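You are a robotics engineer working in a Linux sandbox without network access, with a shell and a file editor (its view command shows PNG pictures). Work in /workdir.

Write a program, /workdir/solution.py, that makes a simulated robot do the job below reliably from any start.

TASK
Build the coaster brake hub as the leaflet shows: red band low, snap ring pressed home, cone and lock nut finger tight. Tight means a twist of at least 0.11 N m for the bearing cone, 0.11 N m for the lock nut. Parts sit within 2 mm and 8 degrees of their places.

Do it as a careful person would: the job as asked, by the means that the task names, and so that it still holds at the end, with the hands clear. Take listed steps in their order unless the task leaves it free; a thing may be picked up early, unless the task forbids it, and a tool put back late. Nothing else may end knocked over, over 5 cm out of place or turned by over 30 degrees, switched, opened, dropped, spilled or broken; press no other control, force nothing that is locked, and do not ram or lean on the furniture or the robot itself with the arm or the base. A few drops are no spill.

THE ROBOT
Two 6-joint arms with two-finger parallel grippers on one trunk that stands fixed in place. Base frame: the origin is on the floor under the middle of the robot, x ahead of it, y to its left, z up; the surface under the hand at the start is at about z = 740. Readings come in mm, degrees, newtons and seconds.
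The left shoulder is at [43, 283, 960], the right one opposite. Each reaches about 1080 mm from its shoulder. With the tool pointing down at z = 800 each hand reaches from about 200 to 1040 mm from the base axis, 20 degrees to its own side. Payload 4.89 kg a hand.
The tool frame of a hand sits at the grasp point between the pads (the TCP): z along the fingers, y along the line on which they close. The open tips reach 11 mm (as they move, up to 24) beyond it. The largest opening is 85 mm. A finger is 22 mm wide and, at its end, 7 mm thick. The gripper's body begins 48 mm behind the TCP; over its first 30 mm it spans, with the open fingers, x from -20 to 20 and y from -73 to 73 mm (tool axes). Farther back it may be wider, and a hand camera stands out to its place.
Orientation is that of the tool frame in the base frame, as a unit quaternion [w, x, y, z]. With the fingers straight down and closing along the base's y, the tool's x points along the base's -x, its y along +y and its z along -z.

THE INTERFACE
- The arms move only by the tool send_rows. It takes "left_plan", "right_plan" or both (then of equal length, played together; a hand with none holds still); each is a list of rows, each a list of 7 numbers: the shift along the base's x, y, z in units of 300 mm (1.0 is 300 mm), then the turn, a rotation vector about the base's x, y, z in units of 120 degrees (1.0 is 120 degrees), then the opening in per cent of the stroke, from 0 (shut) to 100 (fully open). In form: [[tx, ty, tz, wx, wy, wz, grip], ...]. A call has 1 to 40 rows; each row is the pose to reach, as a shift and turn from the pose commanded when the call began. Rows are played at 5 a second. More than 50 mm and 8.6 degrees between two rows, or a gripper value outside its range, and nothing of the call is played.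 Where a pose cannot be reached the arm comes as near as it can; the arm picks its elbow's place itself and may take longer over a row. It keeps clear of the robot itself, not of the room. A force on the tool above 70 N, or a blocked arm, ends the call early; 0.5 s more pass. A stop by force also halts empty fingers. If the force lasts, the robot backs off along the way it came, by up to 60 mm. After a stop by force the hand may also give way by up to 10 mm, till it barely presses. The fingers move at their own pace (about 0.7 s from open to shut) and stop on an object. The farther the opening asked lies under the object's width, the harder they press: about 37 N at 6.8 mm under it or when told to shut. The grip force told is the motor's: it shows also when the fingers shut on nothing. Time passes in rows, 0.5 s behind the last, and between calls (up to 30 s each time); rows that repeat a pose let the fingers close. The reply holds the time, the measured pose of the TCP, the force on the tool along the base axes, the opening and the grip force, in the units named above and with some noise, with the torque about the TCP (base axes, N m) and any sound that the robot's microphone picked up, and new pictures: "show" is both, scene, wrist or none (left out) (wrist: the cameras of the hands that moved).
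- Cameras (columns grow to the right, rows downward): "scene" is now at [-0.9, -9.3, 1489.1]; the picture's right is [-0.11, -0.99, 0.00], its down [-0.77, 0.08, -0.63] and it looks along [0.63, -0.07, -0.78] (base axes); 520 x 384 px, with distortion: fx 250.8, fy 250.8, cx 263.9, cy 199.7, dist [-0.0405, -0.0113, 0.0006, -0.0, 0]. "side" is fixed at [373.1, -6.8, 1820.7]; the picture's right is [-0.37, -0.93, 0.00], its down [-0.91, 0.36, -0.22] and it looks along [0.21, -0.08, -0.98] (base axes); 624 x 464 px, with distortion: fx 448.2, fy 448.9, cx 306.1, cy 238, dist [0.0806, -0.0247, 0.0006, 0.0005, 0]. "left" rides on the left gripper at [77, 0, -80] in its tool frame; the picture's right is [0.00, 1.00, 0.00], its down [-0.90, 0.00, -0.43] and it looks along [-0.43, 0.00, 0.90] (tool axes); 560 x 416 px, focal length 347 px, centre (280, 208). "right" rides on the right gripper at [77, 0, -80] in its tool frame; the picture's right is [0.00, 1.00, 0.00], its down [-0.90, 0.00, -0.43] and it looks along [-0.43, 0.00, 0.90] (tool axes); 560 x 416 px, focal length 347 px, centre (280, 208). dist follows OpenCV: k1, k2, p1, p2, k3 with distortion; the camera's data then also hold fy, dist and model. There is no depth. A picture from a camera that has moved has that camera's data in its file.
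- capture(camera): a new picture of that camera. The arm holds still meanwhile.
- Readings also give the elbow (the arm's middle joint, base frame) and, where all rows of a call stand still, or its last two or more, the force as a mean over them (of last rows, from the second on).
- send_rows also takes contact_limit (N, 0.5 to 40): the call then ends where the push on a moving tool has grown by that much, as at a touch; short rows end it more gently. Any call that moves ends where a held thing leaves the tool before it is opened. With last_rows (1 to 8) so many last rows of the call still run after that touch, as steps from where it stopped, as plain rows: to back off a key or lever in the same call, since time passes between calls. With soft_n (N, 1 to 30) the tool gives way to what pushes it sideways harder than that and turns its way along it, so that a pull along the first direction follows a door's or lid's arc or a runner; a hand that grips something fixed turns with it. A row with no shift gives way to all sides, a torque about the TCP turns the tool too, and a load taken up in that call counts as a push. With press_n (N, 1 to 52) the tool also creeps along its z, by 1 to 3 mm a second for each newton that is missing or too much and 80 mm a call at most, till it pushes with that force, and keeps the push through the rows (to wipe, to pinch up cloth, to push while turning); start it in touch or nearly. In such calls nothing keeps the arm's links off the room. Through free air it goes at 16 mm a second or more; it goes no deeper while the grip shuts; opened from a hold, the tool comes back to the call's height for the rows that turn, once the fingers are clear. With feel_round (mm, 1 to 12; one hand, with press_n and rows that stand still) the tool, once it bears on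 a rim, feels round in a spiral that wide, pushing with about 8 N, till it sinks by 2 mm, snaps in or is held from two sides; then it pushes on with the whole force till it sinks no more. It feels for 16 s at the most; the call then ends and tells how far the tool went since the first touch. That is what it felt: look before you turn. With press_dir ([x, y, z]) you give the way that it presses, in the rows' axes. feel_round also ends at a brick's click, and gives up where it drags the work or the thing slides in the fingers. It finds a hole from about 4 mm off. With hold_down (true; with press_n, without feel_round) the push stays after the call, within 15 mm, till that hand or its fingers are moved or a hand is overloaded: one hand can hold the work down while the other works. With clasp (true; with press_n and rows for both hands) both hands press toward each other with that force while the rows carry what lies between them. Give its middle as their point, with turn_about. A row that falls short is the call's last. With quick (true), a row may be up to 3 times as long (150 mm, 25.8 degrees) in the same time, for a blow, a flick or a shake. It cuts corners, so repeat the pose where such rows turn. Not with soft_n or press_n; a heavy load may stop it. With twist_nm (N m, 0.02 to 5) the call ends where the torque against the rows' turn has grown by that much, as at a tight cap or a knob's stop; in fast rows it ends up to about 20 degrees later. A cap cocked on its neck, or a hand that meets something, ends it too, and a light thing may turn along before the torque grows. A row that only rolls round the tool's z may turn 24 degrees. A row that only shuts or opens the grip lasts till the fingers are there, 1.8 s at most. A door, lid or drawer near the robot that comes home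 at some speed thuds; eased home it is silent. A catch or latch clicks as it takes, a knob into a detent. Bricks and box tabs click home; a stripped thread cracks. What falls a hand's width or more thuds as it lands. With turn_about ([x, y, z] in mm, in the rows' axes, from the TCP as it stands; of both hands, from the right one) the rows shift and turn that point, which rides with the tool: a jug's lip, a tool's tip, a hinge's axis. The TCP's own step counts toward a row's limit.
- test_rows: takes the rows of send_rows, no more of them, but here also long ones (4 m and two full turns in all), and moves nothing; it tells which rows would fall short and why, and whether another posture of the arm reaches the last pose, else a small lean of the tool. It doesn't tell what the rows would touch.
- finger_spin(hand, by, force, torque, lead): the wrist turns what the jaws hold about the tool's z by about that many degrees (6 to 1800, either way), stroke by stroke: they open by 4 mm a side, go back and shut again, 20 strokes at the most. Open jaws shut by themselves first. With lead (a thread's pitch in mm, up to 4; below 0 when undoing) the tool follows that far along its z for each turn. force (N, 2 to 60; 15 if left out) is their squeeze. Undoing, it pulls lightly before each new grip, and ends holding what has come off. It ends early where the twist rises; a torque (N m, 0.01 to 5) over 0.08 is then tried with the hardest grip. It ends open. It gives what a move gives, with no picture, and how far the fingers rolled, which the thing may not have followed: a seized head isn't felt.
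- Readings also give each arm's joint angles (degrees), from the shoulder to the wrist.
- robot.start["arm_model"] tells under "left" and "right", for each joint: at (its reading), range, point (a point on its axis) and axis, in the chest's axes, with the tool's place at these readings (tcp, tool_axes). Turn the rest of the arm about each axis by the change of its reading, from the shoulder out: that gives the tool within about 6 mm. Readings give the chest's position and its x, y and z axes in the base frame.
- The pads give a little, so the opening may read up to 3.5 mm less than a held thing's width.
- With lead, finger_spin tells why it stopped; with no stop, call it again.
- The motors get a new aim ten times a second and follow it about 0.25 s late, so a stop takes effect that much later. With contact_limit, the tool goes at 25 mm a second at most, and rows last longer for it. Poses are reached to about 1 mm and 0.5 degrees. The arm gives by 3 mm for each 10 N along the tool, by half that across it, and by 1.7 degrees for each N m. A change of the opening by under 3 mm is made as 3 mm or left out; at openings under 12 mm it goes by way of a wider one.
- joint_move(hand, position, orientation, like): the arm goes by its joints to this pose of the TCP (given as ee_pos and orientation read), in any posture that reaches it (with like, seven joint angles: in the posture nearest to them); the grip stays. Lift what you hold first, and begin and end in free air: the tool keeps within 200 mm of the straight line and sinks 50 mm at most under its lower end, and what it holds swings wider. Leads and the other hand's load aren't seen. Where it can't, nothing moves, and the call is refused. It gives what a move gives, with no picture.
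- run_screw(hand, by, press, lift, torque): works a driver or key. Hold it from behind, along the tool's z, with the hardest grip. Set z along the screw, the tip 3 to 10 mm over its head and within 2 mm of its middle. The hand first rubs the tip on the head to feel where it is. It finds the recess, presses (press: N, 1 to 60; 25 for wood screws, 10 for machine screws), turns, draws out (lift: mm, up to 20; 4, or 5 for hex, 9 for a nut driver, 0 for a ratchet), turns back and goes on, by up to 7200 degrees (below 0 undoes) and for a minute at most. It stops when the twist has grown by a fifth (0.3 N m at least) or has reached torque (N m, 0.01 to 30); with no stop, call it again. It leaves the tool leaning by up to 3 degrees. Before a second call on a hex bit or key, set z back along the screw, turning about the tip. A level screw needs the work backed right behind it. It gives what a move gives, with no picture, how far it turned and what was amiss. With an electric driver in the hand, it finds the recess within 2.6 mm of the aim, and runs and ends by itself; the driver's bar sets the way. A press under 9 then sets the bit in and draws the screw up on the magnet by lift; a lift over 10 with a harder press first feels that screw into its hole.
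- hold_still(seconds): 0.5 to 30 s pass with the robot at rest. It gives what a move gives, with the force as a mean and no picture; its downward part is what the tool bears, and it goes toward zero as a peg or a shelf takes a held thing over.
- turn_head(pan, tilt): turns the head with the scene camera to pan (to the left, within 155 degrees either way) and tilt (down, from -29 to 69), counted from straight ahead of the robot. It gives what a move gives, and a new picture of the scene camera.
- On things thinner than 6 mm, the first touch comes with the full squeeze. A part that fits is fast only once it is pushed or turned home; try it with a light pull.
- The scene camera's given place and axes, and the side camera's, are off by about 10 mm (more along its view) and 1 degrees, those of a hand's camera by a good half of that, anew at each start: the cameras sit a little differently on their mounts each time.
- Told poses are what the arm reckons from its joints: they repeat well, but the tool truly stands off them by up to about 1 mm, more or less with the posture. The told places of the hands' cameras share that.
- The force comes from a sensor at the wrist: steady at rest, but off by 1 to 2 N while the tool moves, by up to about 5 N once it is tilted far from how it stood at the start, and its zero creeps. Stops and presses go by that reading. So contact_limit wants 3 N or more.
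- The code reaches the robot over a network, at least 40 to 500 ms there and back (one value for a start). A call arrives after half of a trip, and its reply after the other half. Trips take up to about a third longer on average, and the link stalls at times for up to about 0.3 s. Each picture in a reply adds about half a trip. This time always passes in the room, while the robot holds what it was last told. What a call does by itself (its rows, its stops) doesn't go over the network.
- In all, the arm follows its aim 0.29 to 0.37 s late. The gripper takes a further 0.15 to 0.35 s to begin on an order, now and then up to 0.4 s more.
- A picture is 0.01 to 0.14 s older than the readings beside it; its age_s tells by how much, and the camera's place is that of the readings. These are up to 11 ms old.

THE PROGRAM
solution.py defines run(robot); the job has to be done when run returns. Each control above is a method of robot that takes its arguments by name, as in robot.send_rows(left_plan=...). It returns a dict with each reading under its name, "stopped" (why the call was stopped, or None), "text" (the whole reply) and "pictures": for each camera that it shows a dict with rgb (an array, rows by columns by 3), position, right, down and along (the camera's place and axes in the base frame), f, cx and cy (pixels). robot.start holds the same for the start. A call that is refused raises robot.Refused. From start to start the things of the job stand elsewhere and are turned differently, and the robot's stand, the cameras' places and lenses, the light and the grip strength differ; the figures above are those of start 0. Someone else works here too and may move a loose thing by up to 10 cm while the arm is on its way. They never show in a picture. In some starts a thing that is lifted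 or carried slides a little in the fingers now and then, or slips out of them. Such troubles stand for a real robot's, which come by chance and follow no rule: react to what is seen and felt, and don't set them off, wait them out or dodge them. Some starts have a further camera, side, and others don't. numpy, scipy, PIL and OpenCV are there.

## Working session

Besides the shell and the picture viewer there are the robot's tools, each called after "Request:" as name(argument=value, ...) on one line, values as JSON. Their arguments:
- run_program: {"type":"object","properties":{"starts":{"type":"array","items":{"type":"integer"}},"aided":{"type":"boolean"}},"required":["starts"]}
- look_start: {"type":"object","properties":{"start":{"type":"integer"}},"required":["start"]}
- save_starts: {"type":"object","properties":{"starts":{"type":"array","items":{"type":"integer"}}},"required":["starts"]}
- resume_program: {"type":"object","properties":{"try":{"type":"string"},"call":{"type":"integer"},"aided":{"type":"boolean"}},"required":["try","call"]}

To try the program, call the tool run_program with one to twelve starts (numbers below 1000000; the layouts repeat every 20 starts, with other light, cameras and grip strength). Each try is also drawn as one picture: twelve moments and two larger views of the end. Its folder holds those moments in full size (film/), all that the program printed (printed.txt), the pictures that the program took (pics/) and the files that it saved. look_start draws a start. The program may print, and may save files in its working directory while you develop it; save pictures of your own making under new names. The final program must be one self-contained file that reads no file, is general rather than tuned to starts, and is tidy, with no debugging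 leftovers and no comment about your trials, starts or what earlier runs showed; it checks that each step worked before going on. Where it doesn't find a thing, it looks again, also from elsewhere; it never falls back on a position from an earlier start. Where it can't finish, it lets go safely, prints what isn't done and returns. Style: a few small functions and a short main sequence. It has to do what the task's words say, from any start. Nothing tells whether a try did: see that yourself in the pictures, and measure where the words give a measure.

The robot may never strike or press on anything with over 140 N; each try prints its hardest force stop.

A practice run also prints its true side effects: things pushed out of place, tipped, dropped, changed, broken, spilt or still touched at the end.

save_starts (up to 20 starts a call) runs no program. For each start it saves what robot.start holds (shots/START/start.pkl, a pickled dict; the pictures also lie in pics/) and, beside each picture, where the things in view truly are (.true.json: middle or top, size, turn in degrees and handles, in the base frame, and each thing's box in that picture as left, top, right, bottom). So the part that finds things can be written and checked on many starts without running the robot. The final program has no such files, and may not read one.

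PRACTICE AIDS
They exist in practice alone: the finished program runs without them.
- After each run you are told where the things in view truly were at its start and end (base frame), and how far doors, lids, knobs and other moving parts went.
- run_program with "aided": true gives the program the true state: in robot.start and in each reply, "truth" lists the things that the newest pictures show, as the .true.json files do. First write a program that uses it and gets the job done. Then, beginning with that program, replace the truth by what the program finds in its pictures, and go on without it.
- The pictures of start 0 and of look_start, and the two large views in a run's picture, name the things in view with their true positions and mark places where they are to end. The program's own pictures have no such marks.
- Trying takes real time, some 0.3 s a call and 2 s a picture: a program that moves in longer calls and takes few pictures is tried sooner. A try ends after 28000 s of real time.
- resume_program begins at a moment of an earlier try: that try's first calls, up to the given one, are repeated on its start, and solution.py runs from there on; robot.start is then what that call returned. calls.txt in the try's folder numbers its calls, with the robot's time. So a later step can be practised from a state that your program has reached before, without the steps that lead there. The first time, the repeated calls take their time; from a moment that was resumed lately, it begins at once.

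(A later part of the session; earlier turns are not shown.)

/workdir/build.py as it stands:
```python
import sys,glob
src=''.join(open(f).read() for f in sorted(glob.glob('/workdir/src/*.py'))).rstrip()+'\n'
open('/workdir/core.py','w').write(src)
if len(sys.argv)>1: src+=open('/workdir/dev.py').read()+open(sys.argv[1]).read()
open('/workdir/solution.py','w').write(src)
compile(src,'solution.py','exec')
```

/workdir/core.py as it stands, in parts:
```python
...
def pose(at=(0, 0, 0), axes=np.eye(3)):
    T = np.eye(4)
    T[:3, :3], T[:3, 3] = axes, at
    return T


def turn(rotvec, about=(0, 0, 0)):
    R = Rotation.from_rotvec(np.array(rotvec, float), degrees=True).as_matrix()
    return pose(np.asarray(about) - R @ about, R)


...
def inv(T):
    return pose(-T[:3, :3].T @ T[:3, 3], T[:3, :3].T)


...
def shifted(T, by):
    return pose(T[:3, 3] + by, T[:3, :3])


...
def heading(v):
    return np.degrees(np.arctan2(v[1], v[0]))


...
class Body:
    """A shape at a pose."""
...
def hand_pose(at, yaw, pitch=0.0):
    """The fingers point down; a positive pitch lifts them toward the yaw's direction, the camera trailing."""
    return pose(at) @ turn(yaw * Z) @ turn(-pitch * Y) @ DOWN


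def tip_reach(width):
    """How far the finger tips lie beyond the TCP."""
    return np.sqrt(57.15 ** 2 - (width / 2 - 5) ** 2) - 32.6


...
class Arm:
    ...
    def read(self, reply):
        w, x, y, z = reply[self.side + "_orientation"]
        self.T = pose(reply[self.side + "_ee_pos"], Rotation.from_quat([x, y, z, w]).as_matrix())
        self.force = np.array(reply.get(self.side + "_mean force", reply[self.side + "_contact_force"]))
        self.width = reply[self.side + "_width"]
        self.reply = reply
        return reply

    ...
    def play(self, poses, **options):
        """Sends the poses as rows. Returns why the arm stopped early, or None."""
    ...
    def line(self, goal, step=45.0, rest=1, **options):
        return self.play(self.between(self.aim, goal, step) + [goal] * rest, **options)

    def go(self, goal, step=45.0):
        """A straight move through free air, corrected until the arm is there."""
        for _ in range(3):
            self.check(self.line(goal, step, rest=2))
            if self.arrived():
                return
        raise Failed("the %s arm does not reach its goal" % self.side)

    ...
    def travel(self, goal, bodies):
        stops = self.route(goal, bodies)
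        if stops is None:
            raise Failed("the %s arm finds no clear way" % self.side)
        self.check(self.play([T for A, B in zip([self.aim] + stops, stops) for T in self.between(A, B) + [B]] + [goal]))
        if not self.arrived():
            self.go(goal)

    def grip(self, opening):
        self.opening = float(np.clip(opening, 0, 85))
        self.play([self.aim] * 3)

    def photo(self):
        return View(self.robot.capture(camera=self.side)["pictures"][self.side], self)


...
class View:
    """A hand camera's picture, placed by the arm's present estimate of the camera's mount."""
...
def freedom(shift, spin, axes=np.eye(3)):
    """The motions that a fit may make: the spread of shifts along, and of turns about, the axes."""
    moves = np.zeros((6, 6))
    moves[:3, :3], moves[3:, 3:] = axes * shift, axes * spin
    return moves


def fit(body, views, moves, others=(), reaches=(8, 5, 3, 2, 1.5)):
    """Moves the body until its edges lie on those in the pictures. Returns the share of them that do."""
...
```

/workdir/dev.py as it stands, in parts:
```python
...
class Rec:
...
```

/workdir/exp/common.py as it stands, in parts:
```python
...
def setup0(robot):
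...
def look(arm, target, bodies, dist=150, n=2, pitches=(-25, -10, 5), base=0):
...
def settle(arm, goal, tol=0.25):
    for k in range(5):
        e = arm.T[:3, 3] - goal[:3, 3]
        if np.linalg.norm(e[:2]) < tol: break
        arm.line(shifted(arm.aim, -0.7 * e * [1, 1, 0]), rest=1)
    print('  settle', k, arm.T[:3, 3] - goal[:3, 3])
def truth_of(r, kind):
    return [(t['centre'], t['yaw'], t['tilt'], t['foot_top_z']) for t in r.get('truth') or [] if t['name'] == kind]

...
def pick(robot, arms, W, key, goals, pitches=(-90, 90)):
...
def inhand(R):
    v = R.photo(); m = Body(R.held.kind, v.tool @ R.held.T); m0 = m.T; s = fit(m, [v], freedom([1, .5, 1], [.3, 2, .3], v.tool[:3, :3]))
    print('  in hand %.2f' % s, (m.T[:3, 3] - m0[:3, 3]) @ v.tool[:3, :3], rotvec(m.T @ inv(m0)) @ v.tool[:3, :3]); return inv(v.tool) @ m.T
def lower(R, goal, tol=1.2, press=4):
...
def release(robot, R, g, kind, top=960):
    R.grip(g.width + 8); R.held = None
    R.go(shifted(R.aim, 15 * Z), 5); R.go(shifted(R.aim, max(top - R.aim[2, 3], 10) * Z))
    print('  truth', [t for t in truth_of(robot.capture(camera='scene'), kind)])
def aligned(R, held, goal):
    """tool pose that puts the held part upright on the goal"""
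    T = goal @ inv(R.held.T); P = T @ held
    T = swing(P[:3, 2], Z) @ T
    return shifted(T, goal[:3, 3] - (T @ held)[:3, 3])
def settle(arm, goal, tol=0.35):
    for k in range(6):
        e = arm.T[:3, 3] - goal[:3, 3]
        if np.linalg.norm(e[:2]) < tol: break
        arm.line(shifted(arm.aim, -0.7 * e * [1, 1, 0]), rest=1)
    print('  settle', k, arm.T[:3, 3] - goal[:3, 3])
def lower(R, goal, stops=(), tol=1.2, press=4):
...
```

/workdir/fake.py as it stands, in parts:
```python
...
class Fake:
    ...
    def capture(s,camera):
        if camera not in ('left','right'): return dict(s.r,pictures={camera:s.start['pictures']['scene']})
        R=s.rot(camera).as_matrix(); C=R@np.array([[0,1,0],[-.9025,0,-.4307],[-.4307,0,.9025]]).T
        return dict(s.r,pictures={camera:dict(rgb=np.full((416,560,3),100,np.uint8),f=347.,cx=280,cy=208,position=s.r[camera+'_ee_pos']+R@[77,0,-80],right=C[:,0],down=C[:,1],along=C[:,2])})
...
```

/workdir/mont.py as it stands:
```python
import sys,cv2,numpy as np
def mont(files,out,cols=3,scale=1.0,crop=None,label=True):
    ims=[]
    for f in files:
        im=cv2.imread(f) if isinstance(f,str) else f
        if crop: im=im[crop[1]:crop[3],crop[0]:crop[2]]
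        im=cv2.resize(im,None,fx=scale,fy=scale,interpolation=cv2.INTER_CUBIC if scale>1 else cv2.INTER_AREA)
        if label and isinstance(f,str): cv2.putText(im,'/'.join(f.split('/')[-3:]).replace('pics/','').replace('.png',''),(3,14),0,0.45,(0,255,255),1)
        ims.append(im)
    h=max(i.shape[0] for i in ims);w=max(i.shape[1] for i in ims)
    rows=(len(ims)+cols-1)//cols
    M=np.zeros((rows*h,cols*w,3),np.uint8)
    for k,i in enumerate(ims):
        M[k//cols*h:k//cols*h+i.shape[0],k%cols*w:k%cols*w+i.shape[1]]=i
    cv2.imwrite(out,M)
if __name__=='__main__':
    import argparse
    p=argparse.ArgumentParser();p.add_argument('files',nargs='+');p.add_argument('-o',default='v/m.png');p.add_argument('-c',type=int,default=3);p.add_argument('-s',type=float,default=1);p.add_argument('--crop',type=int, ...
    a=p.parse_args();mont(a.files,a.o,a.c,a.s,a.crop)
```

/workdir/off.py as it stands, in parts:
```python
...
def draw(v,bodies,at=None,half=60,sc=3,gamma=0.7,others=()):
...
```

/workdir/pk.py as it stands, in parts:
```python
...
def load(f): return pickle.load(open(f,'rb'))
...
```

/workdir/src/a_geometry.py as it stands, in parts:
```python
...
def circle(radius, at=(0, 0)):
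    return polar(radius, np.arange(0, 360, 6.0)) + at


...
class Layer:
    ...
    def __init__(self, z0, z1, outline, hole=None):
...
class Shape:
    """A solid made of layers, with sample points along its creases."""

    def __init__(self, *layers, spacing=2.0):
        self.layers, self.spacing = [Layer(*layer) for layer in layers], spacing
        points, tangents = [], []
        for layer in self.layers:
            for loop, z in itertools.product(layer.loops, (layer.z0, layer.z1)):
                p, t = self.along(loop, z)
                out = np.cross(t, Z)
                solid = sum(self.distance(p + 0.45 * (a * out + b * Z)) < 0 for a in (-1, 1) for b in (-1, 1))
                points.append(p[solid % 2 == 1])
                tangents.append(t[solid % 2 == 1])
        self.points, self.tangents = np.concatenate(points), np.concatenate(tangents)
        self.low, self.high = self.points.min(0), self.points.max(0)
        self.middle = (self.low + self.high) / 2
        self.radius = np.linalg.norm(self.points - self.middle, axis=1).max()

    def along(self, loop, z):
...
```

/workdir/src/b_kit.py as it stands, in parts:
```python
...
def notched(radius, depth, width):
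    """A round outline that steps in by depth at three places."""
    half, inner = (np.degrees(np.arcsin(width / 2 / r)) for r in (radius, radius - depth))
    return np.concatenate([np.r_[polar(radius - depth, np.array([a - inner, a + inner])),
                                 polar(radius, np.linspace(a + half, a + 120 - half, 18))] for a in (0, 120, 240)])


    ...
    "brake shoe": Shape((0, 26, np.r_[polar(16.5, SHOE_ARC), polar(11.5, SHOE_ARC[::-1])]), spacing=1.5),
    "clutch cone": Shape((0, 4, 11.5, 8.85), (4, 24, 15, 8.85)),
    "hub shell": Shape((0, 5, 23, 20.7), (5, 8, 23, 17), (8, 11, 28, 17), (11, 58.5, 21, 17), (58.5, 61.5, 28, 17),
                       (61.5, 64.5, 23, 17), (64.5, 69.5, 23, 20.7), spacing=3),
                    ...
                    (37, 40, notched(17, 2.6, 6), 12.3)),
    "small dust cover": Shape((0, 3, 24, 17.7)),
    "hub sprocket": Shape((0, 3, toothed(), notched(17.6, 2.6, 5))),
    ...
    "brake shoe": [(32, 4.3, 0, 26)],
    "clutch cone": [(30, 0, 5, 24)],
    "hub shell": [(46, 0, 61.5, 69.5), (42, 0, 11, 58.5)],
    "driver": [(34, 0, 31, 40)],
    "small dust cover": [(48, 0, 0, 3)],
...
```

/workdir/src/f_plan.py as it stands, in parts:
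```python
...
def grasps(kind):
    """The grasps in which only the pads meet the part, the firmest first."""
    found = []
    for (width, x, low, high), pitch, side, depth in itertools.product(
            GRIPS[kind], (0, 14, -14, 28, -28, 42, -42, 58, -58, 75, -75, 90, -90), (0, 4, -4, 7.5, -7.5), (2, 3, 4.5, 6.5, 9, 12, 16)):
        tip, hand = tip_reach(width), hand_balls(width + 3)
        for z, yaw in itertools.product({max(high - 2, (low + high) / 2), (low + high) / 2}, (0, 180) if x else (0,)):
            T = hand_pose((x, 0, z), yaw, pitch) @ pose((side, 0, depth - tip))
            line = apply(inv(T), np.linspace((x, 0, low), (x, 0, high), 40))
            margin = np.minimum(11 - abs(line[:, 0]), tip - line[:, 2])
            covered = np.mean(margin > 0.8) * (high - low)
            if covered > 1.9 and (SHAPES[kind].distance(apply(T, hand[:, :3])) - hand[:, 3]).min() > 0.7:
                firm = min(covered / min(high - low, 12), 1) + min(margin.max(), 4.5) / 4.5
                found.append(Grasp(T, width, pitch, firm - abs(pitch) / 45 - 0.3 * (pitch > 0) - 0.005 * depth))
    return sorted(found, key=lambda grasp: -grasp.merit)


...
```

View /workdir/v/m.png

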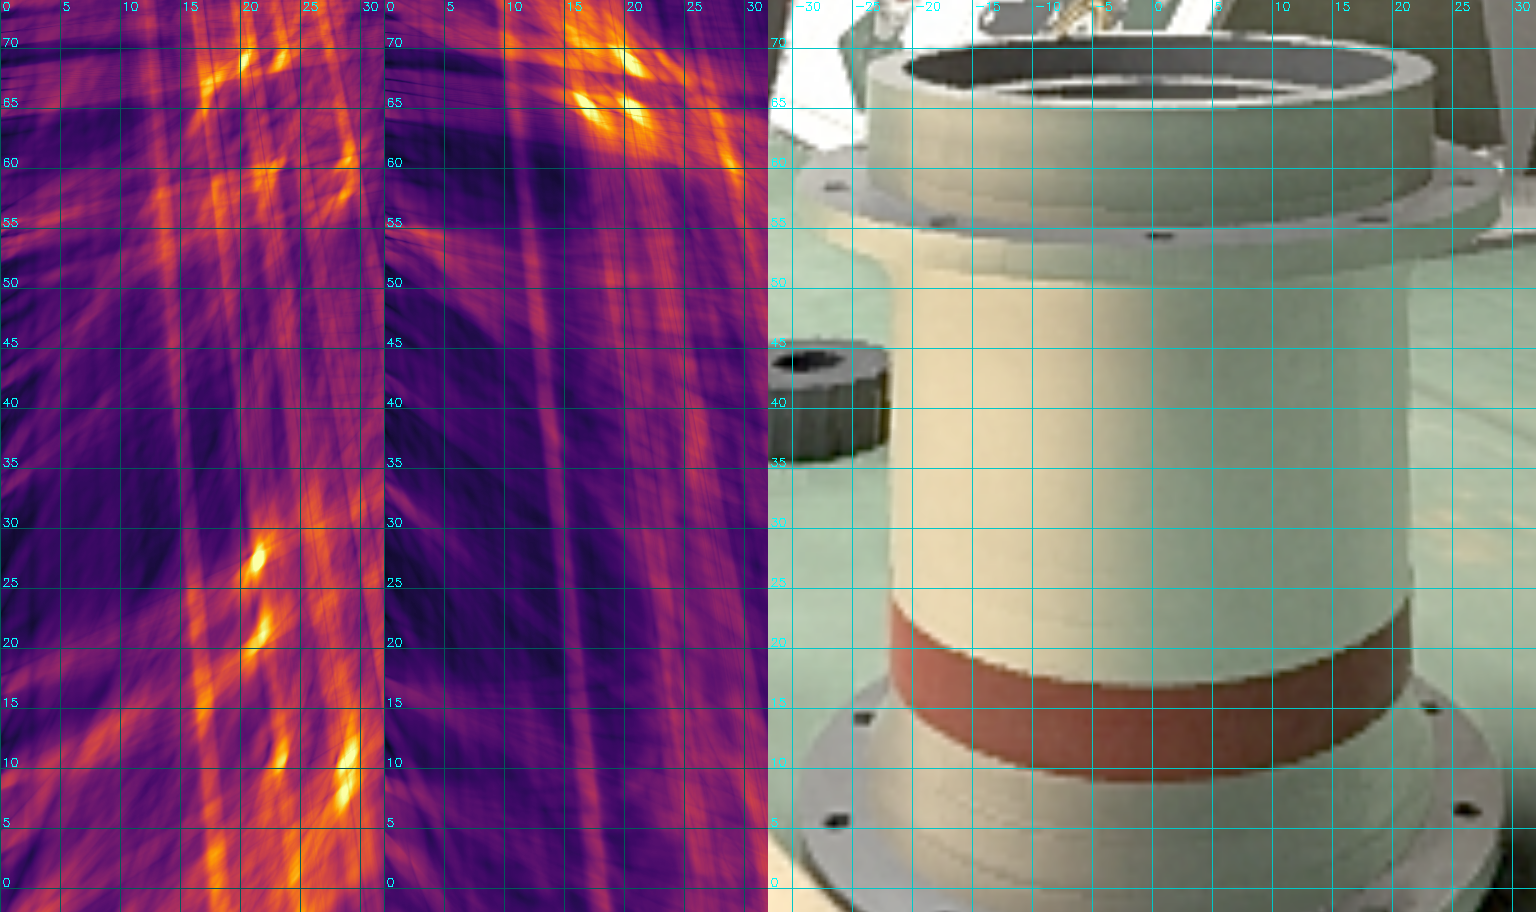

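View /workdir/v/m2.png

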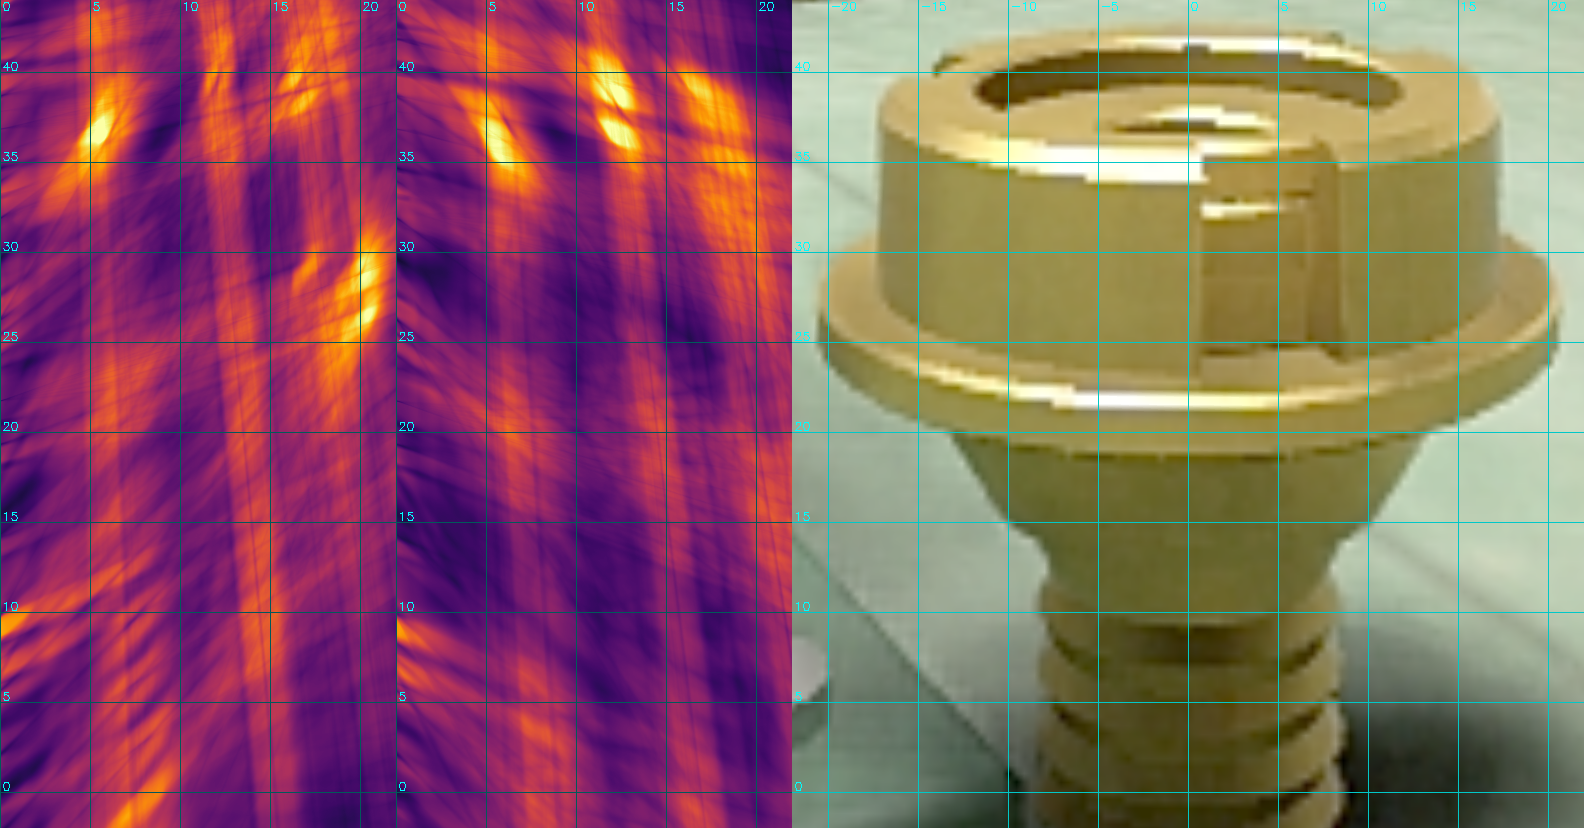

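```bash
cd /workdir && python3 - <<'E'
s=open('src/b_kit.py').read()
a=s.index('    "hub shell": Shape'); b=s.index('    "small dust cover": Shape')
s=s[:a]+'''    "hub shell": Shape((0, 4, 23.4, 20.5), (4, 9, 23.4, 17), (9, 11.5, 29, 17), (11.5, 58.5, 21.5, 17), (58.5, 61, 29, 17),
                       (61, 66, 23.4, 17), (66, 70, 23.4, 20.5), spacing=3, painted=[(21.5, 22), (21.5, 28)]),
    "driver": Shape((0, 16, 8.2, 5.5), (16, 20, 10.8, 5.5), (20, 26.7, 13, 5.5), (26.7, 29.5, 20.5, 5.5),
                    (29.5, 37, notched(17.1, 2.4, 6.8), 5.5), (37, 40, notched(17.1, 2.4, 6.8), 12.2)),
'''+s[b:]
s=s.replace('"hub shell": [(46, 0, 61.5, 69.5), (42, 0, 11, 58.5)]','"hub shell": [(47, 0, 61, 70), (43, 0, 15, 55)]').replace('"driver": [(34, 0, 31, 40)]','"driver": [(34, 0, 30, 39)]').replace('(30, 0, 5, 24)','(31, 0, 5, 24)').replace('(4, 24, 15, 8.85)','(4, 24, 15.3, 8.85)').replace('(0, 4, 11.5, 8.85)','(0, 4, 11, 8.85)')
open('src/b_kit.py','w').write(s)
s=open('src/a_geometry.py').read()
s=s.replace('''def __init__(self, *layers, spacing=2.0):''','''def __init__(self, *layers, spacing=2.0, painted=()):''').replace('''        points, tangents = [], []
        for layer in self.layers:
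            for loop, z''','''        points, tangents = ([self.along(circle(r), z)[k] for r, z in painted] for k in (0, 1))
        for layer in self.layers:
            for loop, z''').replace('with sample points along its creases."""','with sample points along its creases and painted circles (radius, height)."""')
open('src/a_geometry.py','w').write(s)
s=open('src/f_plan.py').read()
s=s.replace("(2, 3, 4.5, 6.5, 9, 12, 16)","(1.5, 2.5, 3.5, 5, 7, 10, 14)").replace("{max(high - 2, (low + high) / 2), (low + high) / 2}","{high - 1.5, min(high - 1.5, (low + high) / 2)}")
open('src/f_plan.py','w').write(s)
E
python3 build.py; ls runs/005_start0 | head -50; cat pk.py | head -20
```

```text
bc0.pkl
bc1.pkl
calls.txt
cl0.pkl
cl1.pkl
driver0.pkl
driver1.pkl
f0.pkl
f1.pkl
f2.pkl
f3.pkl
f4.pkl
f5.pkl
film
film.png
lbr0.pkl
lbr1.pkl
ldc0.pkl
ldc1.pkl
nut0.pkl
nut1.pkl
pics
printed.txt
sbr0.pkl
sbr1.pkl
sdc0.pkl
sdc1.pkl
shell0.pkl
shell1.pkl
shoe0.pkl
shoe1.pkl
snap0.pkl
snap1.pkl
solution.py
spr0.pkl
spr1.pkl
spring0.pkl
spring1.pkl
import pickle,cv2,numpy as np
from mont import mont
def load(f): return pickle.load(open(f,'rb'))
def bgr(p,flip=True):
    im=p['rgb'][...,::-1]
    return (im[::-1,::-1] if flip else im).copy()
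```

```bash
cd /workdir && cat > t3.py <<'E'
from off import *
exec(open('exp/common.py').read())
st=pickle.load(open('shots/0/start.pkl','rb'))
class Rb: start=st
L,R,W=setup0(Rb)
ims=[]
for k in ('spr','sdc','snap','sbr','bc','nut'):
    V=[]
    for i in (0,1):
        p=pickle.load(open(f'runs/005_start0/{k}{i}.pkl','rb'))
        if 'rgb' not in p: p=p['pic'] if 'pic' in p else list(p.values())[0]
        V.append(View(p,R))
    b=W[k]; best=None
    for y in {'spr':range(0,26,4),'nut':range(0,60,10)}.get(k,[0]):
        c=Body(b.kind,b.T@turn(y*Z)); s=fit(c,V,freedom([3,3,1.5],[.01,.01,4]))
        if best is None or s>best[0]: best=(s,c)
    s,b=best; print(k,round(s,2),b.T[:3,3],heading(b.T[:3,0]))
    for v in V:
        h=int(1.25*b.shape.radius*347/np.linalg.norm(v.eye-b.middle)); ims.append(cv2.resize(draw(v,[b],half=h,sc=200/h,gamma=0.6),(400,400)))
mont(ims,'v/m.png',4)
E
python3 t3.py
```

```text
left [ 5.14 -0.31 -0.59 -0.15 -0.08 -0.15]
right [-3.08  2.64 12.99  0.05  0.44  0.08]
spr 0.1 [598.56  62.29 764.18] -75.42954162076738
sdc 0.12 [586.29 237.29 762.84] -0.3133758078040726
snap 0.16 [497.43 233.22 762.01] 0.022234995950283536
sbr 0.14 [591.7  152.17 762.36] -0.05332651624526762
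bc 0.67 [ 745.01 -370.69  739.59] -0.04695844897559852
nut 0.82 [ 494.94 -513.59  757.46] -53.00545155442722
```

View /workdir/v/m.png

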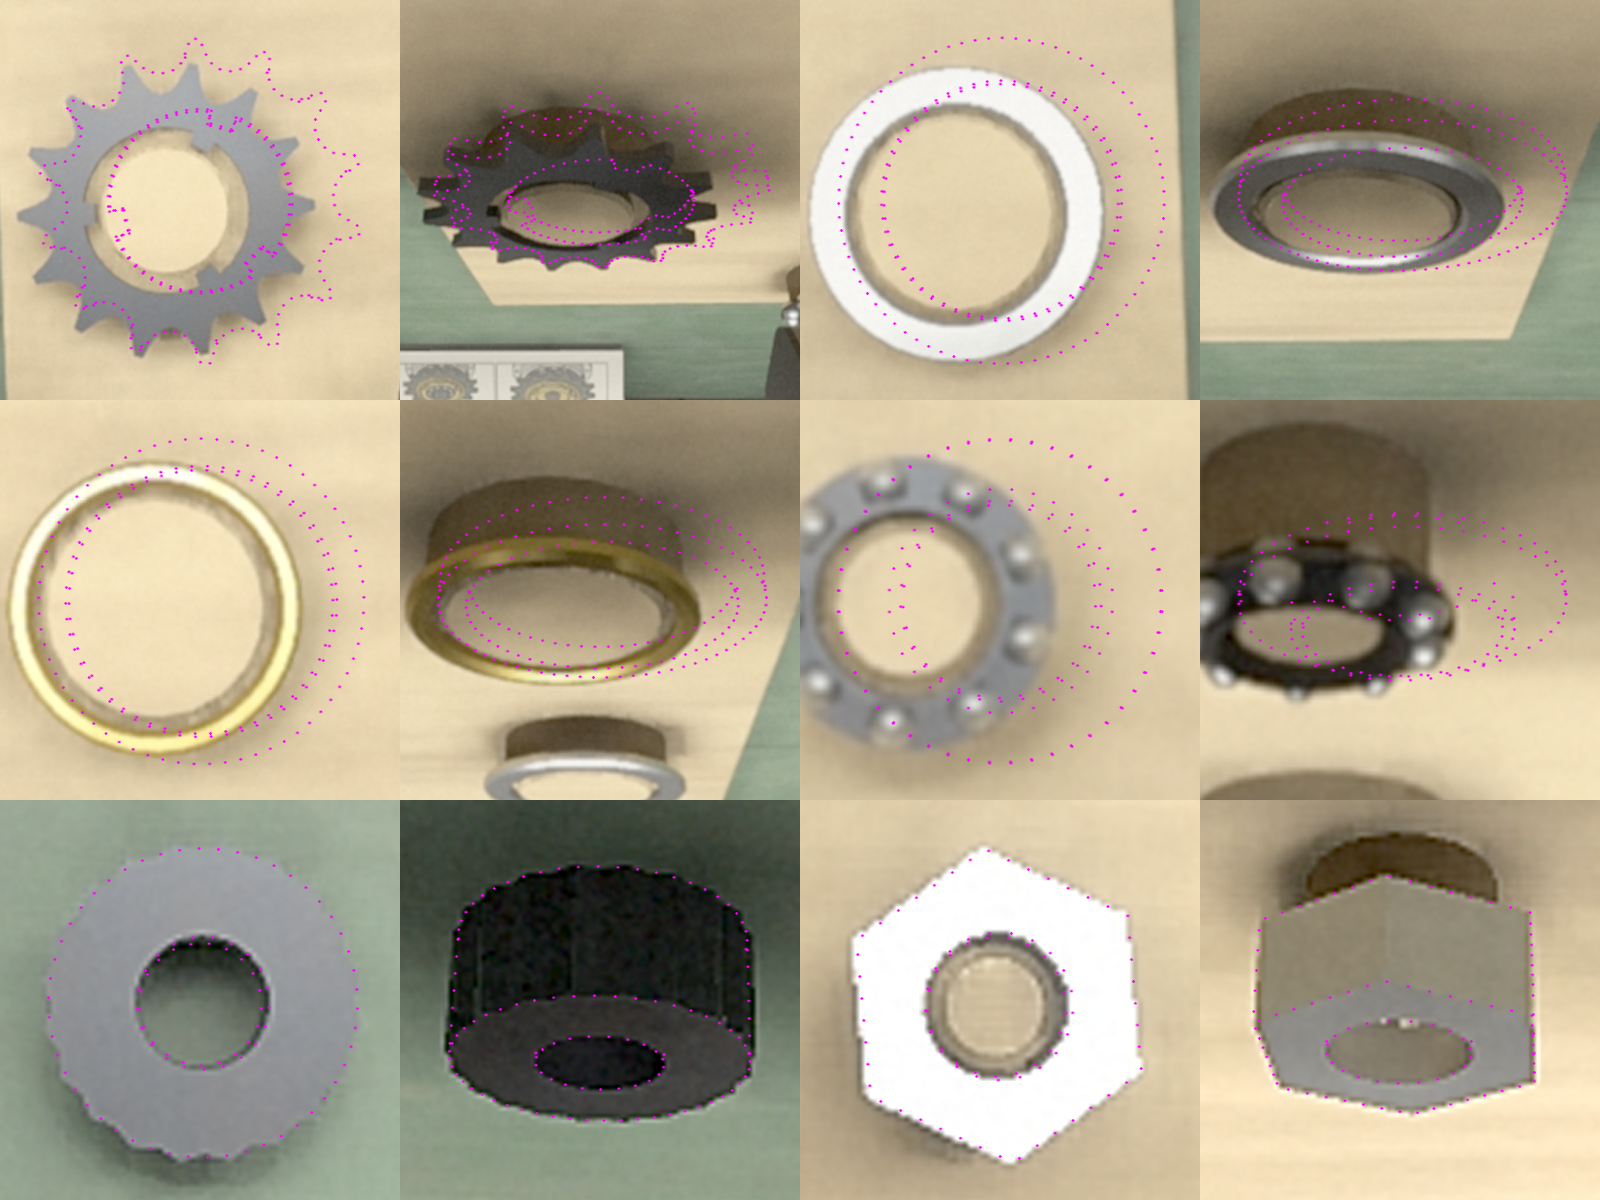

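```bash
cd /workdir && sed -i "s/View(p,R)/View(p,L)/; s/('spr','sdc','snap','sbr','bc','nut')/('spr','sdc','snap','sbr','ldc','lbr')/" t3.py && python3 t3.py
```

```text
left [ 5.14 -0.31 -0.59 -0.15 -0.08 -0.15]
right [-3.08  2.64 12.99  0.05  0.44  0.08]
spr 0.54 [597.64  62.59 764.54] -87.66656233902712
sdc 0.5 [586.9  237.45 761.96] -0.4437687357177851
snap 0.42 [496.77 233.8  762.75] 0.04102785035165822
sbr 0.58 [589.37 152.34 762.53] 0.07664117638173189
ldc 0.57 [502.68  58.8  761.79] 0.14540888782539618
lbr 0.58 [499.1  148.54 762.95] -0.4373346396619848
```

View /workdir/v/m.png

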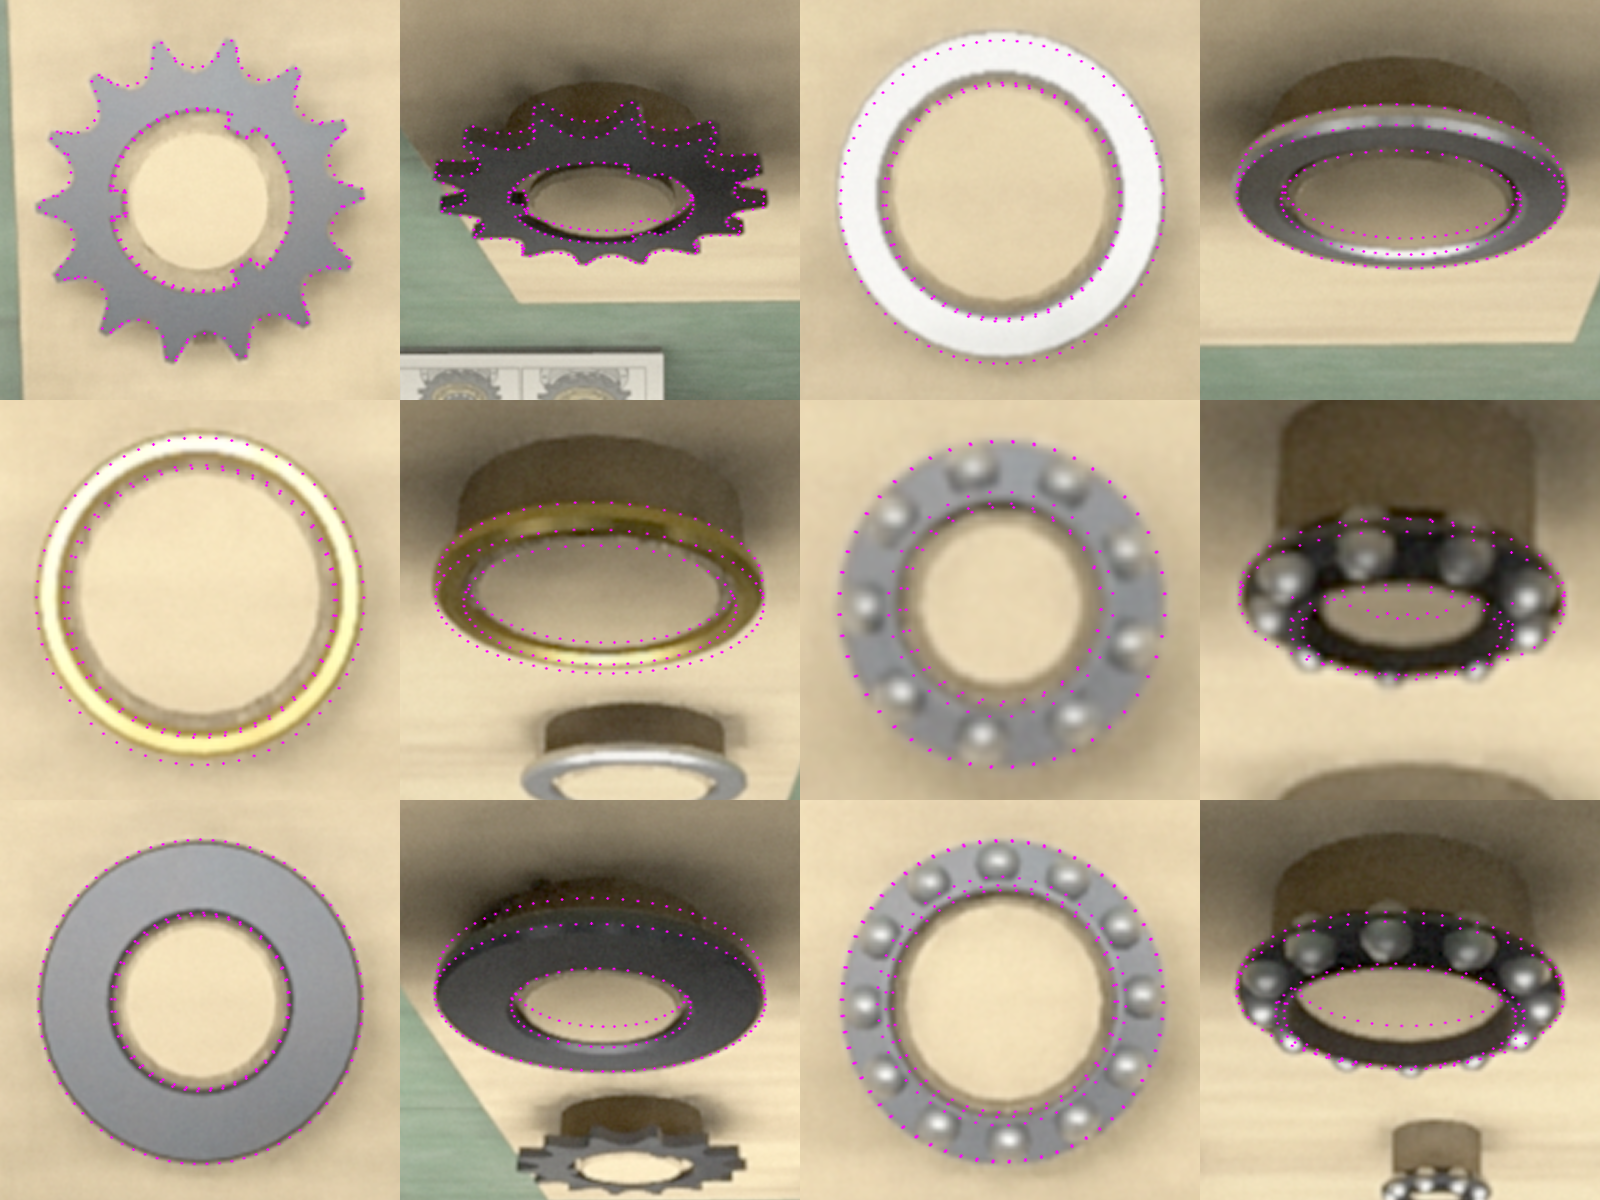

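```bash
cd /workdir && cat > exp/m4.py <<'E'
def stack(W, upto):
    A = W['fix'].T = pose([550.6, -161.0, 740]) @ turn(90 * Z)
    for key, z, y in (('ldc', 34, 0), ('lbr', 38, 0), ('spring', 56, 0), ('shoe', 45, 90), ('shoe2', 45, -90), ('cl', 67, 0), ('shell', 38, 0), ('lbr2', 104, 0), ('driver', 83.5, -45), ('sdc', 113, 0), ('spr', 116, -45), ('snap', 119, 0), ('sbr', 120.5, 0), ('bc', 125.5, 0)):
        W[key].T = A @ pose((0, 0, z)) @ turn(y * Z)
        if key == upto: return A
def run(robot):
    robot = Rec(robot); L, R, W = setup0(robot)
    A = stack(W, 'driver'); R.opening = 42
    V = look(R, A[:3, 3] + 120 * Z, list(W.values()), 150, 2, (-25, -10, 5))
    d = W['driver']; print('driver', fit(d, V, freedom([1, 1, 1], [.01, .01, 5]), [W['fix'], W['shell']]), d.T[:3, 3], heading(d.T[:3, 0]))
    for key, seat, lift, stops in (('sdc', 113, 0, (13,)), ('spr', 116, 0, (10,)), ('snap', 119, 0.5, (7,))):
        b = W[key]; rest = [v for k, v in W.items() if k != key]
        if key != 'spr': look(R, b.middle, list(W.values()), 140, 2, (40, 20))
        goals = [A @ pose((0, 0, seat + lift)) @ turn(y * Z) for y in range(0, 360, 15)]
        if key == 'spr': goals = [pose(A[:3, 3] + seat * Z) @ turn((heading(d.T[:3, 0]) + y) * Z) for y in (0, 120, 240)]
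        g, goal = pick(robot, [R], W, key, goals); goal = shifted(goal, -lift * Z)
        R.travel(shifted(goal @ inv(R.held.T), (162 - seat) * Z), rest)
        tool = aligned(R, inhand(R), goal)
        R.go(shifted(tool, (160 - seat) * Z), 5)
        if key == 'snap':
            R.go(shifted(tool, 7 * Z), 5); settle(R, tool)
            for k in range(6):
                r = R.line(shifted(R.aim, -1 * Z), 0.5, rest=2); print('  step', r, R.T[:3, 3] - tool[:3, 3], R.force, 'heard' in R.reply['text'])
                if R.force[2] > 12 or r: break
        else:
            lower(R, tool, stops)
        inhand(R)
        release(robot, R, g, b.kind); b.T = goal
        V = look(R, A[:3, 3] + 120 * Z, list(W.values()), 150, 2, (-10, 20, 40))
E
cat exp/common.py exp/m4.py > exp/cur.py; python3 build.py exp/cur.py; python3 fake.py 2>&1 | grep -v "down\|settle\|truth\|in hand\|step" | tail -12; tail -1 runs/016_start0/calls.txt
```

```text
left [ 5.14 -0.31 -0.59 -0.15 -0.08 -0.15]
right [-3.08  2.64 12.99  0.05  0.44  0.08]
driver 0.0 [ 550.6 -161.   823.5] 44.999999999999986
sdc fit 0.00 [586. 238. 762.] 0.0
  plan 0 [-4.   0.  19.3] 45.00000000000001 14.999999999999966
  width 0.0 held [-4.  -0.  19.3] [0. 0. 0.]
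spr fit 0.00 [598.  63. 764.] -88.0
  plan 0 [ 0.    0.   16.55] 14.857142857142856 27.857142857142826
  width 0.0 held [ 0.    0.   16.55] [0. 0. 0.]
snap fit 0.00 [496. 235. 762.] 0.0
  plan 0 [-7.5   0.   22.76] 45.00000000000001 14.999999999999966
  width 0.0 held [-7.5   0.   22.76] [0. 0. 0.]
290 555.4 s capture
```

Request:
resume_program(try="016_start0", call=290, aided=true)

```text
start 0: the program ran to its end; ended at 715 s after 92 calls; force stops 3, the hardest at 70 N; side effects: none; picture: runs/017_start0/film.png
truly, at the start (base frame, mm): large dust cover middle [503.0, 60.0, 764.0], turned -88.0 degrees; large ball ring middle [499.0, 150.0, 765.0], turned -88.0 degrees; clutch spring middle [462.0, -23.0, 747.0], turned 69.0 degrees; brake shoe middle [674.0, -195.0, 753.0], turned 10.0 degrees; brake shoe middle [780.0, -304.0, 753.0], turned 52.0 degrees; clutch cone middle [755.0, -73.0, 752.0], turned -117.0 degrees; hub shell middle [734.0, -491.0, 775.0], turned -154.0 degrees; large ball ring middle [669.0, 151.0, 765.0], turned -88.0 degrees; driver middle [596.0, -217.0, 760.0], turned -105.0 degrees; small dust cover middle [586.0, 238.0, 763.0], turned -88.0 degrees; hub sprocket middle [598.0, 63.0, 765.0], turned -88.0 degrees; small ball ring middle [589.0, 153.0, 764.0], turned -88.0 degrees; snap ring middle [496.0, 235.0, 764.0], turned -88.0 degrees; bearing cone middle [745.0, -369.0, 745.0], turned -168.0 degrees; lock nut middle [495.0, -512.0, 762.0], turned -83.0 degrees; ring board middle [582.0, 150.0, 753.0], turned -88.0 degrees
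truly, at the end (base frame, mm): large dust cover middle [551.0, -160.0, 776.0], turned -27.0 degrees; hub shell middle [551.0, -159.0, 813.0], turned -123.0 degrees; large ball ring middle [551.0, -159.0, 847.0], turned -102.0 degrees; driver middle [551.0, -160.0, 844.0], turned -75.0 degrees; small dust cover middle [551.0, -161.0, 855.0], turned -115.0 degrees; hub sprocket middle [550.0, -160.0, 858.0], turned -74.0 degrees; small ball ring middle [589.0, 153.0, 764.0], turned -88.0 degrees; snap ring middle [550.0, -160.0, 863.0], turned -113.0 degrees; bearing cone middle [745.0, -369.0, 745.0], turned -168.0 degrees; lock nut middle [495.0, -512.0, 762.0], turned -83.0 degrees; hub parts board middle [573.0, -437.0, 754.0], turned -83.0 degrees; ring board middle [582.0, 150.0, 753.0], turned -88.0 degrees; leaflet middle [912.0, -120.0, 873.0], turned -91.0 degrees
left [ 5.14 -0.31 -0.59 -0.15 -0.08 -0.15]
right [-3.08  2.64 12.99  0.05  0.44  0.08]
driver 0.6619652959922309 [ 551.08 -161.56  823.23] 45.250916701846535
sdc fit 0.55 [586.25 237.22 761.35] -2.776332180728055
  plan 0 [-4.   0.  19.3] 42.22366781929325 14.999999999999966
  width 48.8 held [-4.    0.44 19.24] [-0.4  -0.08  0.13]
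  in hand 0.50 [-0.16 -0.54 -0.29] [ 0.06 -0.06  0.  ]
  down 13 False [ 0.05 -0.03 12.64] [-0.3  0.3  0. ]
  settle 0 [ 0.05 -0.03 12.64]
  down 0 False [ 0.45 -0.03 -0.16] [-0.5 -0.3  3.9]
  in hand 0.46 [ 0.12 -0.73 -0.22] [ 0.08 -0.47 -0.  ]
  truth [([551.0, -161.0, 855.0], -115.0, 0, [853.0, 856.0])]
spr fit 0.66 [598.28  61.97 763.79] -87.8057573555942
  plan 0 [ 0.    0.   16.55] 15.051385501549957 28.108059558989407
  width 61.2 held [-0.33 -0.22 16.71] [-0.34 -0.03  0.31]
  in hand 0.62 [-0.27 -0.24 -0.26] [ 0.11 -0.16 -0.15]
  down 10 False [ 0.19 -0.12  9.85] [-0.5 -0.1  0.1]
  settle 0 [ 0.19 -0.12  9.85]
  down 0 False [0.39 0.08 0.15] [-0.9 -0.2  2.8]
  in hand 0.48 [-0.1  -0.23 -0.48] [ 0.13 -0.24 -0.23]
  truth [([550.0, -160.0, 858.0], -74.0, 0, [856.0, 859.0])]
snap fit 0.50 [496.3  234.15 761.53] -4.839346562763648
  plan 0 [-7.5   0.   22.76] 40.16065343723428 14.99999999999997
  width 42.3 held [-7.24  0.31 22.5 ] [-0.3   0.04  0.54]
  in hand 0.59 [-0.12 -0.79  0.52] [ 0.02 -0.03 -0.  ]
  settle 0 [-0.06 -0.28  6.91]
  step None [ 0.14 -0.28  6.11] [-0.41  0.    0.07] False
  step None [-0.16 -0.18  5.01] [-0.27 -0.02  0.03] False
  step None [-0.16 -0.48  3.91] [-0.36  0.   -0.13] False
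  step None [-0.06 -0.08  2.91] [-0.26 -0.12 -0.19] False
  step None [ 0.04 -0.18  2.01] [-0.25 -0.06 -0.01] False
  step None [-0.16 -0.28  0.91] [-0.3  -0.04  0.29] False
  in hand 0.57 [ 0.07 -0.7   0.37] [ 0.   -0.33 -0.  ]
  truth [([550.0, -160.0, 863.0], -113.0, 0, [861.0, 864.0])]
```

```bash
cd /workdir
python3 - <<'E'
s=open('/workdir/exp/m4.py').read()
open('/workdir/exp/common.py','a').write(s[:s.index('def run')])
E
cat > exp/m5.py <<'E'
def say(R): return [l for l in R.reply['text'].split('\n') if not l.startswith(('left_', 'right_', 'chest', 'head', 'time_s', 'stops so'))]
def run(robot):
    robot = Rec(robot); L, R, W = setup0(robot)
    A = stack(W, 'snap'); R.opening = 50
    R.grip(36.5)
    T = hand_pose(A[:3, 3] + (124.5 + tip_reach(36.5)) * Z, 15)
    R.travel(shifted(T, 45 * Z), list(W.values())); R.go(shifted(T, 2.5 * Z), 5); settle(R, T)
    print(R.width, R.line(shifted(R.aim, -4 * Z), 0.4, contact_limit=4), R.T[:3, 3] - T[:3, 3], R.force)
    for f in (15, 30, 50):
        r = R.play([R.aim] * 10, press_n=f); print('press', f, R.T[:3, 3] - T[:3, 3], R.force, say(R))
        if 'click' in R.reply['text']: break
    R.photo()
    R.line(shifted(R.aim, 50 * Z), 5); print(truth_of(robot.capture(camera='scene'), 'snap ring'))
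    for key, seat, lift in (('sbr', 120.5, 2), ('bc', 156, 0)):
        b = W[key]; rest = [v for k, v in W.items() if k != key]
        if key == 'sbr': look(R, b.middle, list(W.values()), 140, 2, (40, 20))
        goals = [A @ pose((0, 0, seat + lift)) @ turn(y * Z) for y in range(0, 360, 15)]
        g, goal = pick(robot, [R], W, key, goals, (0, 0))
        R.travel(shifted(goal @ inv(R.held.T), (162 - seat) * Z), rest)
        tool = aligned(R, inhand(R), goal)
        if key == 'sbr':
            R.go(shifted(tool, 4 * Z), 5); settle(R, tool); R.line(shifted(R.aim, -4 * Z), 1, contact_limit=4); print(R.T[:3, 3] - tool[:3, 3], R.force)
            release(robot, R, g, b.kind); b.T = shifted(goal, -lift * Z)
            V = look(R, A[:3, 3] + 120 * Z, list(W.values()), 150, 2, (-10, 20, 40))
        else:
            R.go(shifted(tool, 2 * Z), 5); settle(R, tool)
            for k in range(5):
                r = R.line(shifted(R.aim, -2 * Z), 0.5, rest=2, contact_limit=6); print('  step', r, R.T[:3, 3] - tool[:3, 3], R.force, say(R))
                if r: break
            R.photo()
E
cat exp/common.py exp/m5.py > exp/cur.py; python3 build.py exp/cur.py; python3 fake.py 2>&1 | grep -v "down\|settle\|truth\|in hand\|step" | tail -8; tail -1 runs/017_start0/calls.txt
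```

```text
[]
sbr fit 0.00 [589. 153. 762.] 0.0
  plan 0 [-7.5   0.   26.18] 45.00000000000001 14.999999999999966
  width 0.0 held [-7.5   0.   26.18] [0. 0. 0.]
[0. 0. 0.] [0. 0. 0.]
bc fit 0.00 [ 745. -369.  740.] 0.0
  plan 0 [ 0.    0.   26.12] -0.0 14.999999999999961
  width 0.0 held [ 0.    0.   26.12] [0. 0. 0.]
382 714.9 s capture
```

Request:
resume_program(try="017_start0", call=382, aided=true)

```text
start 0: the program ran to its end; ended at 837 s after 69 calls; force stops 0; side effects: coaster cone is still touched; picture: runs/018_start0/film.png
truly, at the start (base frame, mm): large dust cover middle [503.0, 60.0, 764.0], turned -88.0 degrees; large ball ring middle [499.0, 150.0, 765.0], turned -88.0 degrees; clutch spring middle [462.0, -23.0, 747.0], turned 69.0 degrees; brake shoe middle [674.0, -195.0, 753.0], turned 10.0 degrees; brake shoe middle [780.0, -304.0, 753.0], turned 52.0 degrees; clutch cone middle [755.0, -73.0, 752.0], turned -117.0 degrees; hub shell middle [734.0, -491.0, 775.0], turned -154.0 degrees; large ball ring middle [669.0, 151.0, 765.0], turned -88.0 degrees; driver middle [596.0, -217.0, 760.0], turned -105.0 degrees; small dust cover middle [586.0, 238.0, 763.0], turned -88.0 degrees; hub sprocket middle [598.0, 63.0, 765.0], turned -88.0 degrees; small ball ring middle [589.0, 153.0, 764.0], turned -88.0 degrees; snap ring middle [496.0, 235.0, 764.0], turned -88.0 degrees; bearing cone middle [745.0, -369.0, 745.0], turned -168.0 degrees; lock nut middle [495.0, -512.0, 762.0], turned -83.0 degrees; ring board middle [582.0, 150.0, 753.0], turned -88.0 degrees
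truly, at the end (base frame, mm): large dust cover middle [551.0, -160.0, 776.0], turned -27.0 degrees; hub shell middle [551.0, -159.0, 813.0], turned -123.0 degrees; driver middle [551.0, -160.0, 844.0], turned -75.0 degrees; small dust cover middle [551.0, -161.0, 855.0], turned -115.0 degrees; hub sprocket middle [550.0, -160.0, 858.0], turned -74.0 degrees; small ball ring middle [550.0, -160.0, 863.0], turned -100.0 degrees; snap ring middle [551.0, -160.0, 861.0], turned -113.0 degrees; bearing cone middle [550.0, -160.0, 893.0], turned -154.0 degrees; lock nut middle [495.0, -512.0, 762.0], turned -83.0 degrees; hub parts board middle [573.0, -437.0, 754.0], turned -83.0 degrees; ring board middle [582.0, 150.0, 753.0], turned -88.0 degrees; leaflet middle [912.0, -120.0, 873.0], turned -91.0 degrees
left [ 5.14 -0.31 -0.59 -0.15 -0.08 -0.15]
right [-3.08  2.64 12.99  0.05  0.44  0.08]
  settle 5 [ 0.   -0.4   2.81]
36.0 None [ 0.    0.5  -0.39] [-0.3 -0.3  2.5]
press 15 [ 0.6   0.2  -0.89] [-1.67 -0.13 13.24] ["right joints allow a turn about the tool's z of: [170.0, -170.0]"]
press 30 [ 0.8   0.8  -1.69] [-5.39 -0.09 28.25] ["right joints allow a turn about the tool's z of: [170.0, -170.0]", 'heard: snap']
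press 50 [ 0.8   0.6  -1.99] [-10.16  -1.81  47.8 ] ["right joints allow a turn about the tool's z of: [170.0, -170.0]"]
[([551.0, -160.0, 861.0], -113.0, 0, [860.0, 863.0])]
sbr fit 0.66 [589.55 151.91 761.69] 1.579249837623795
  plan 0 [-7.5   0.   26.18] 31.579249837623035 14.999999999999982
  width 22.8 held [-7.38 -0.5  26.39] [-1.05  0.41  0.17]
  in hand 0.63 [-1.02 -0.33 -0.91] [-0.01 -0.09 -0.  ]
  settle 0 [-0.31  0.06  3.48]
[-0.01 -0.04  1.48] [-0.7 -0.2  0.9]
  truth [([550.0, -160.0, 863.0], -100.0, 0, [861.0, 866.0])]
bc fit 0.63 [ 744.93 -370.88  739.9 ] -0.19522215120203312
  plan 0 [ 0.    0.   26.12] -0.19522215120203312 14.999999999999961
  width 24.8 held [ 0.02 -0.23 26.1 ] [-0.27 -0.12  0.48]
  in hand 0.68 [ 0.17 -0.25 -0.17] [ 0.02 -0.63  0.  ]
  settle 5 [-0.5  -0.34  1.67]
  step None [-0.3  -0.54  0.47] [-0.58  0.05 -0.23] ["right joints allow a turn about the tool's z of: [170.0, -170.0]"]
  step None [-0.2  -0.34 -1.83] [-0.68  0.25 -0.2 ] ["right joints allow a turn about the tool's z of: [170.0, -170.0]"]
  step None [-0.4  -0.44 -3.73] [-0.55  0.12 -0.44] ["right joints allow a turn about the tool's z of: [170.0, -170.0]"]
  step None [-0.2  -0.14 -5.83] [-0.97  0.18 -0.17] ["right joints allow a turn about the tool's z of: [170.0, -170.0]"]
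  step None [ 0.1  -0.04 -7.73] [-0.54  0.16 -0.4 ] ["right joints allow a turn about the tool's z of: [170.0, -170.0]"]
```

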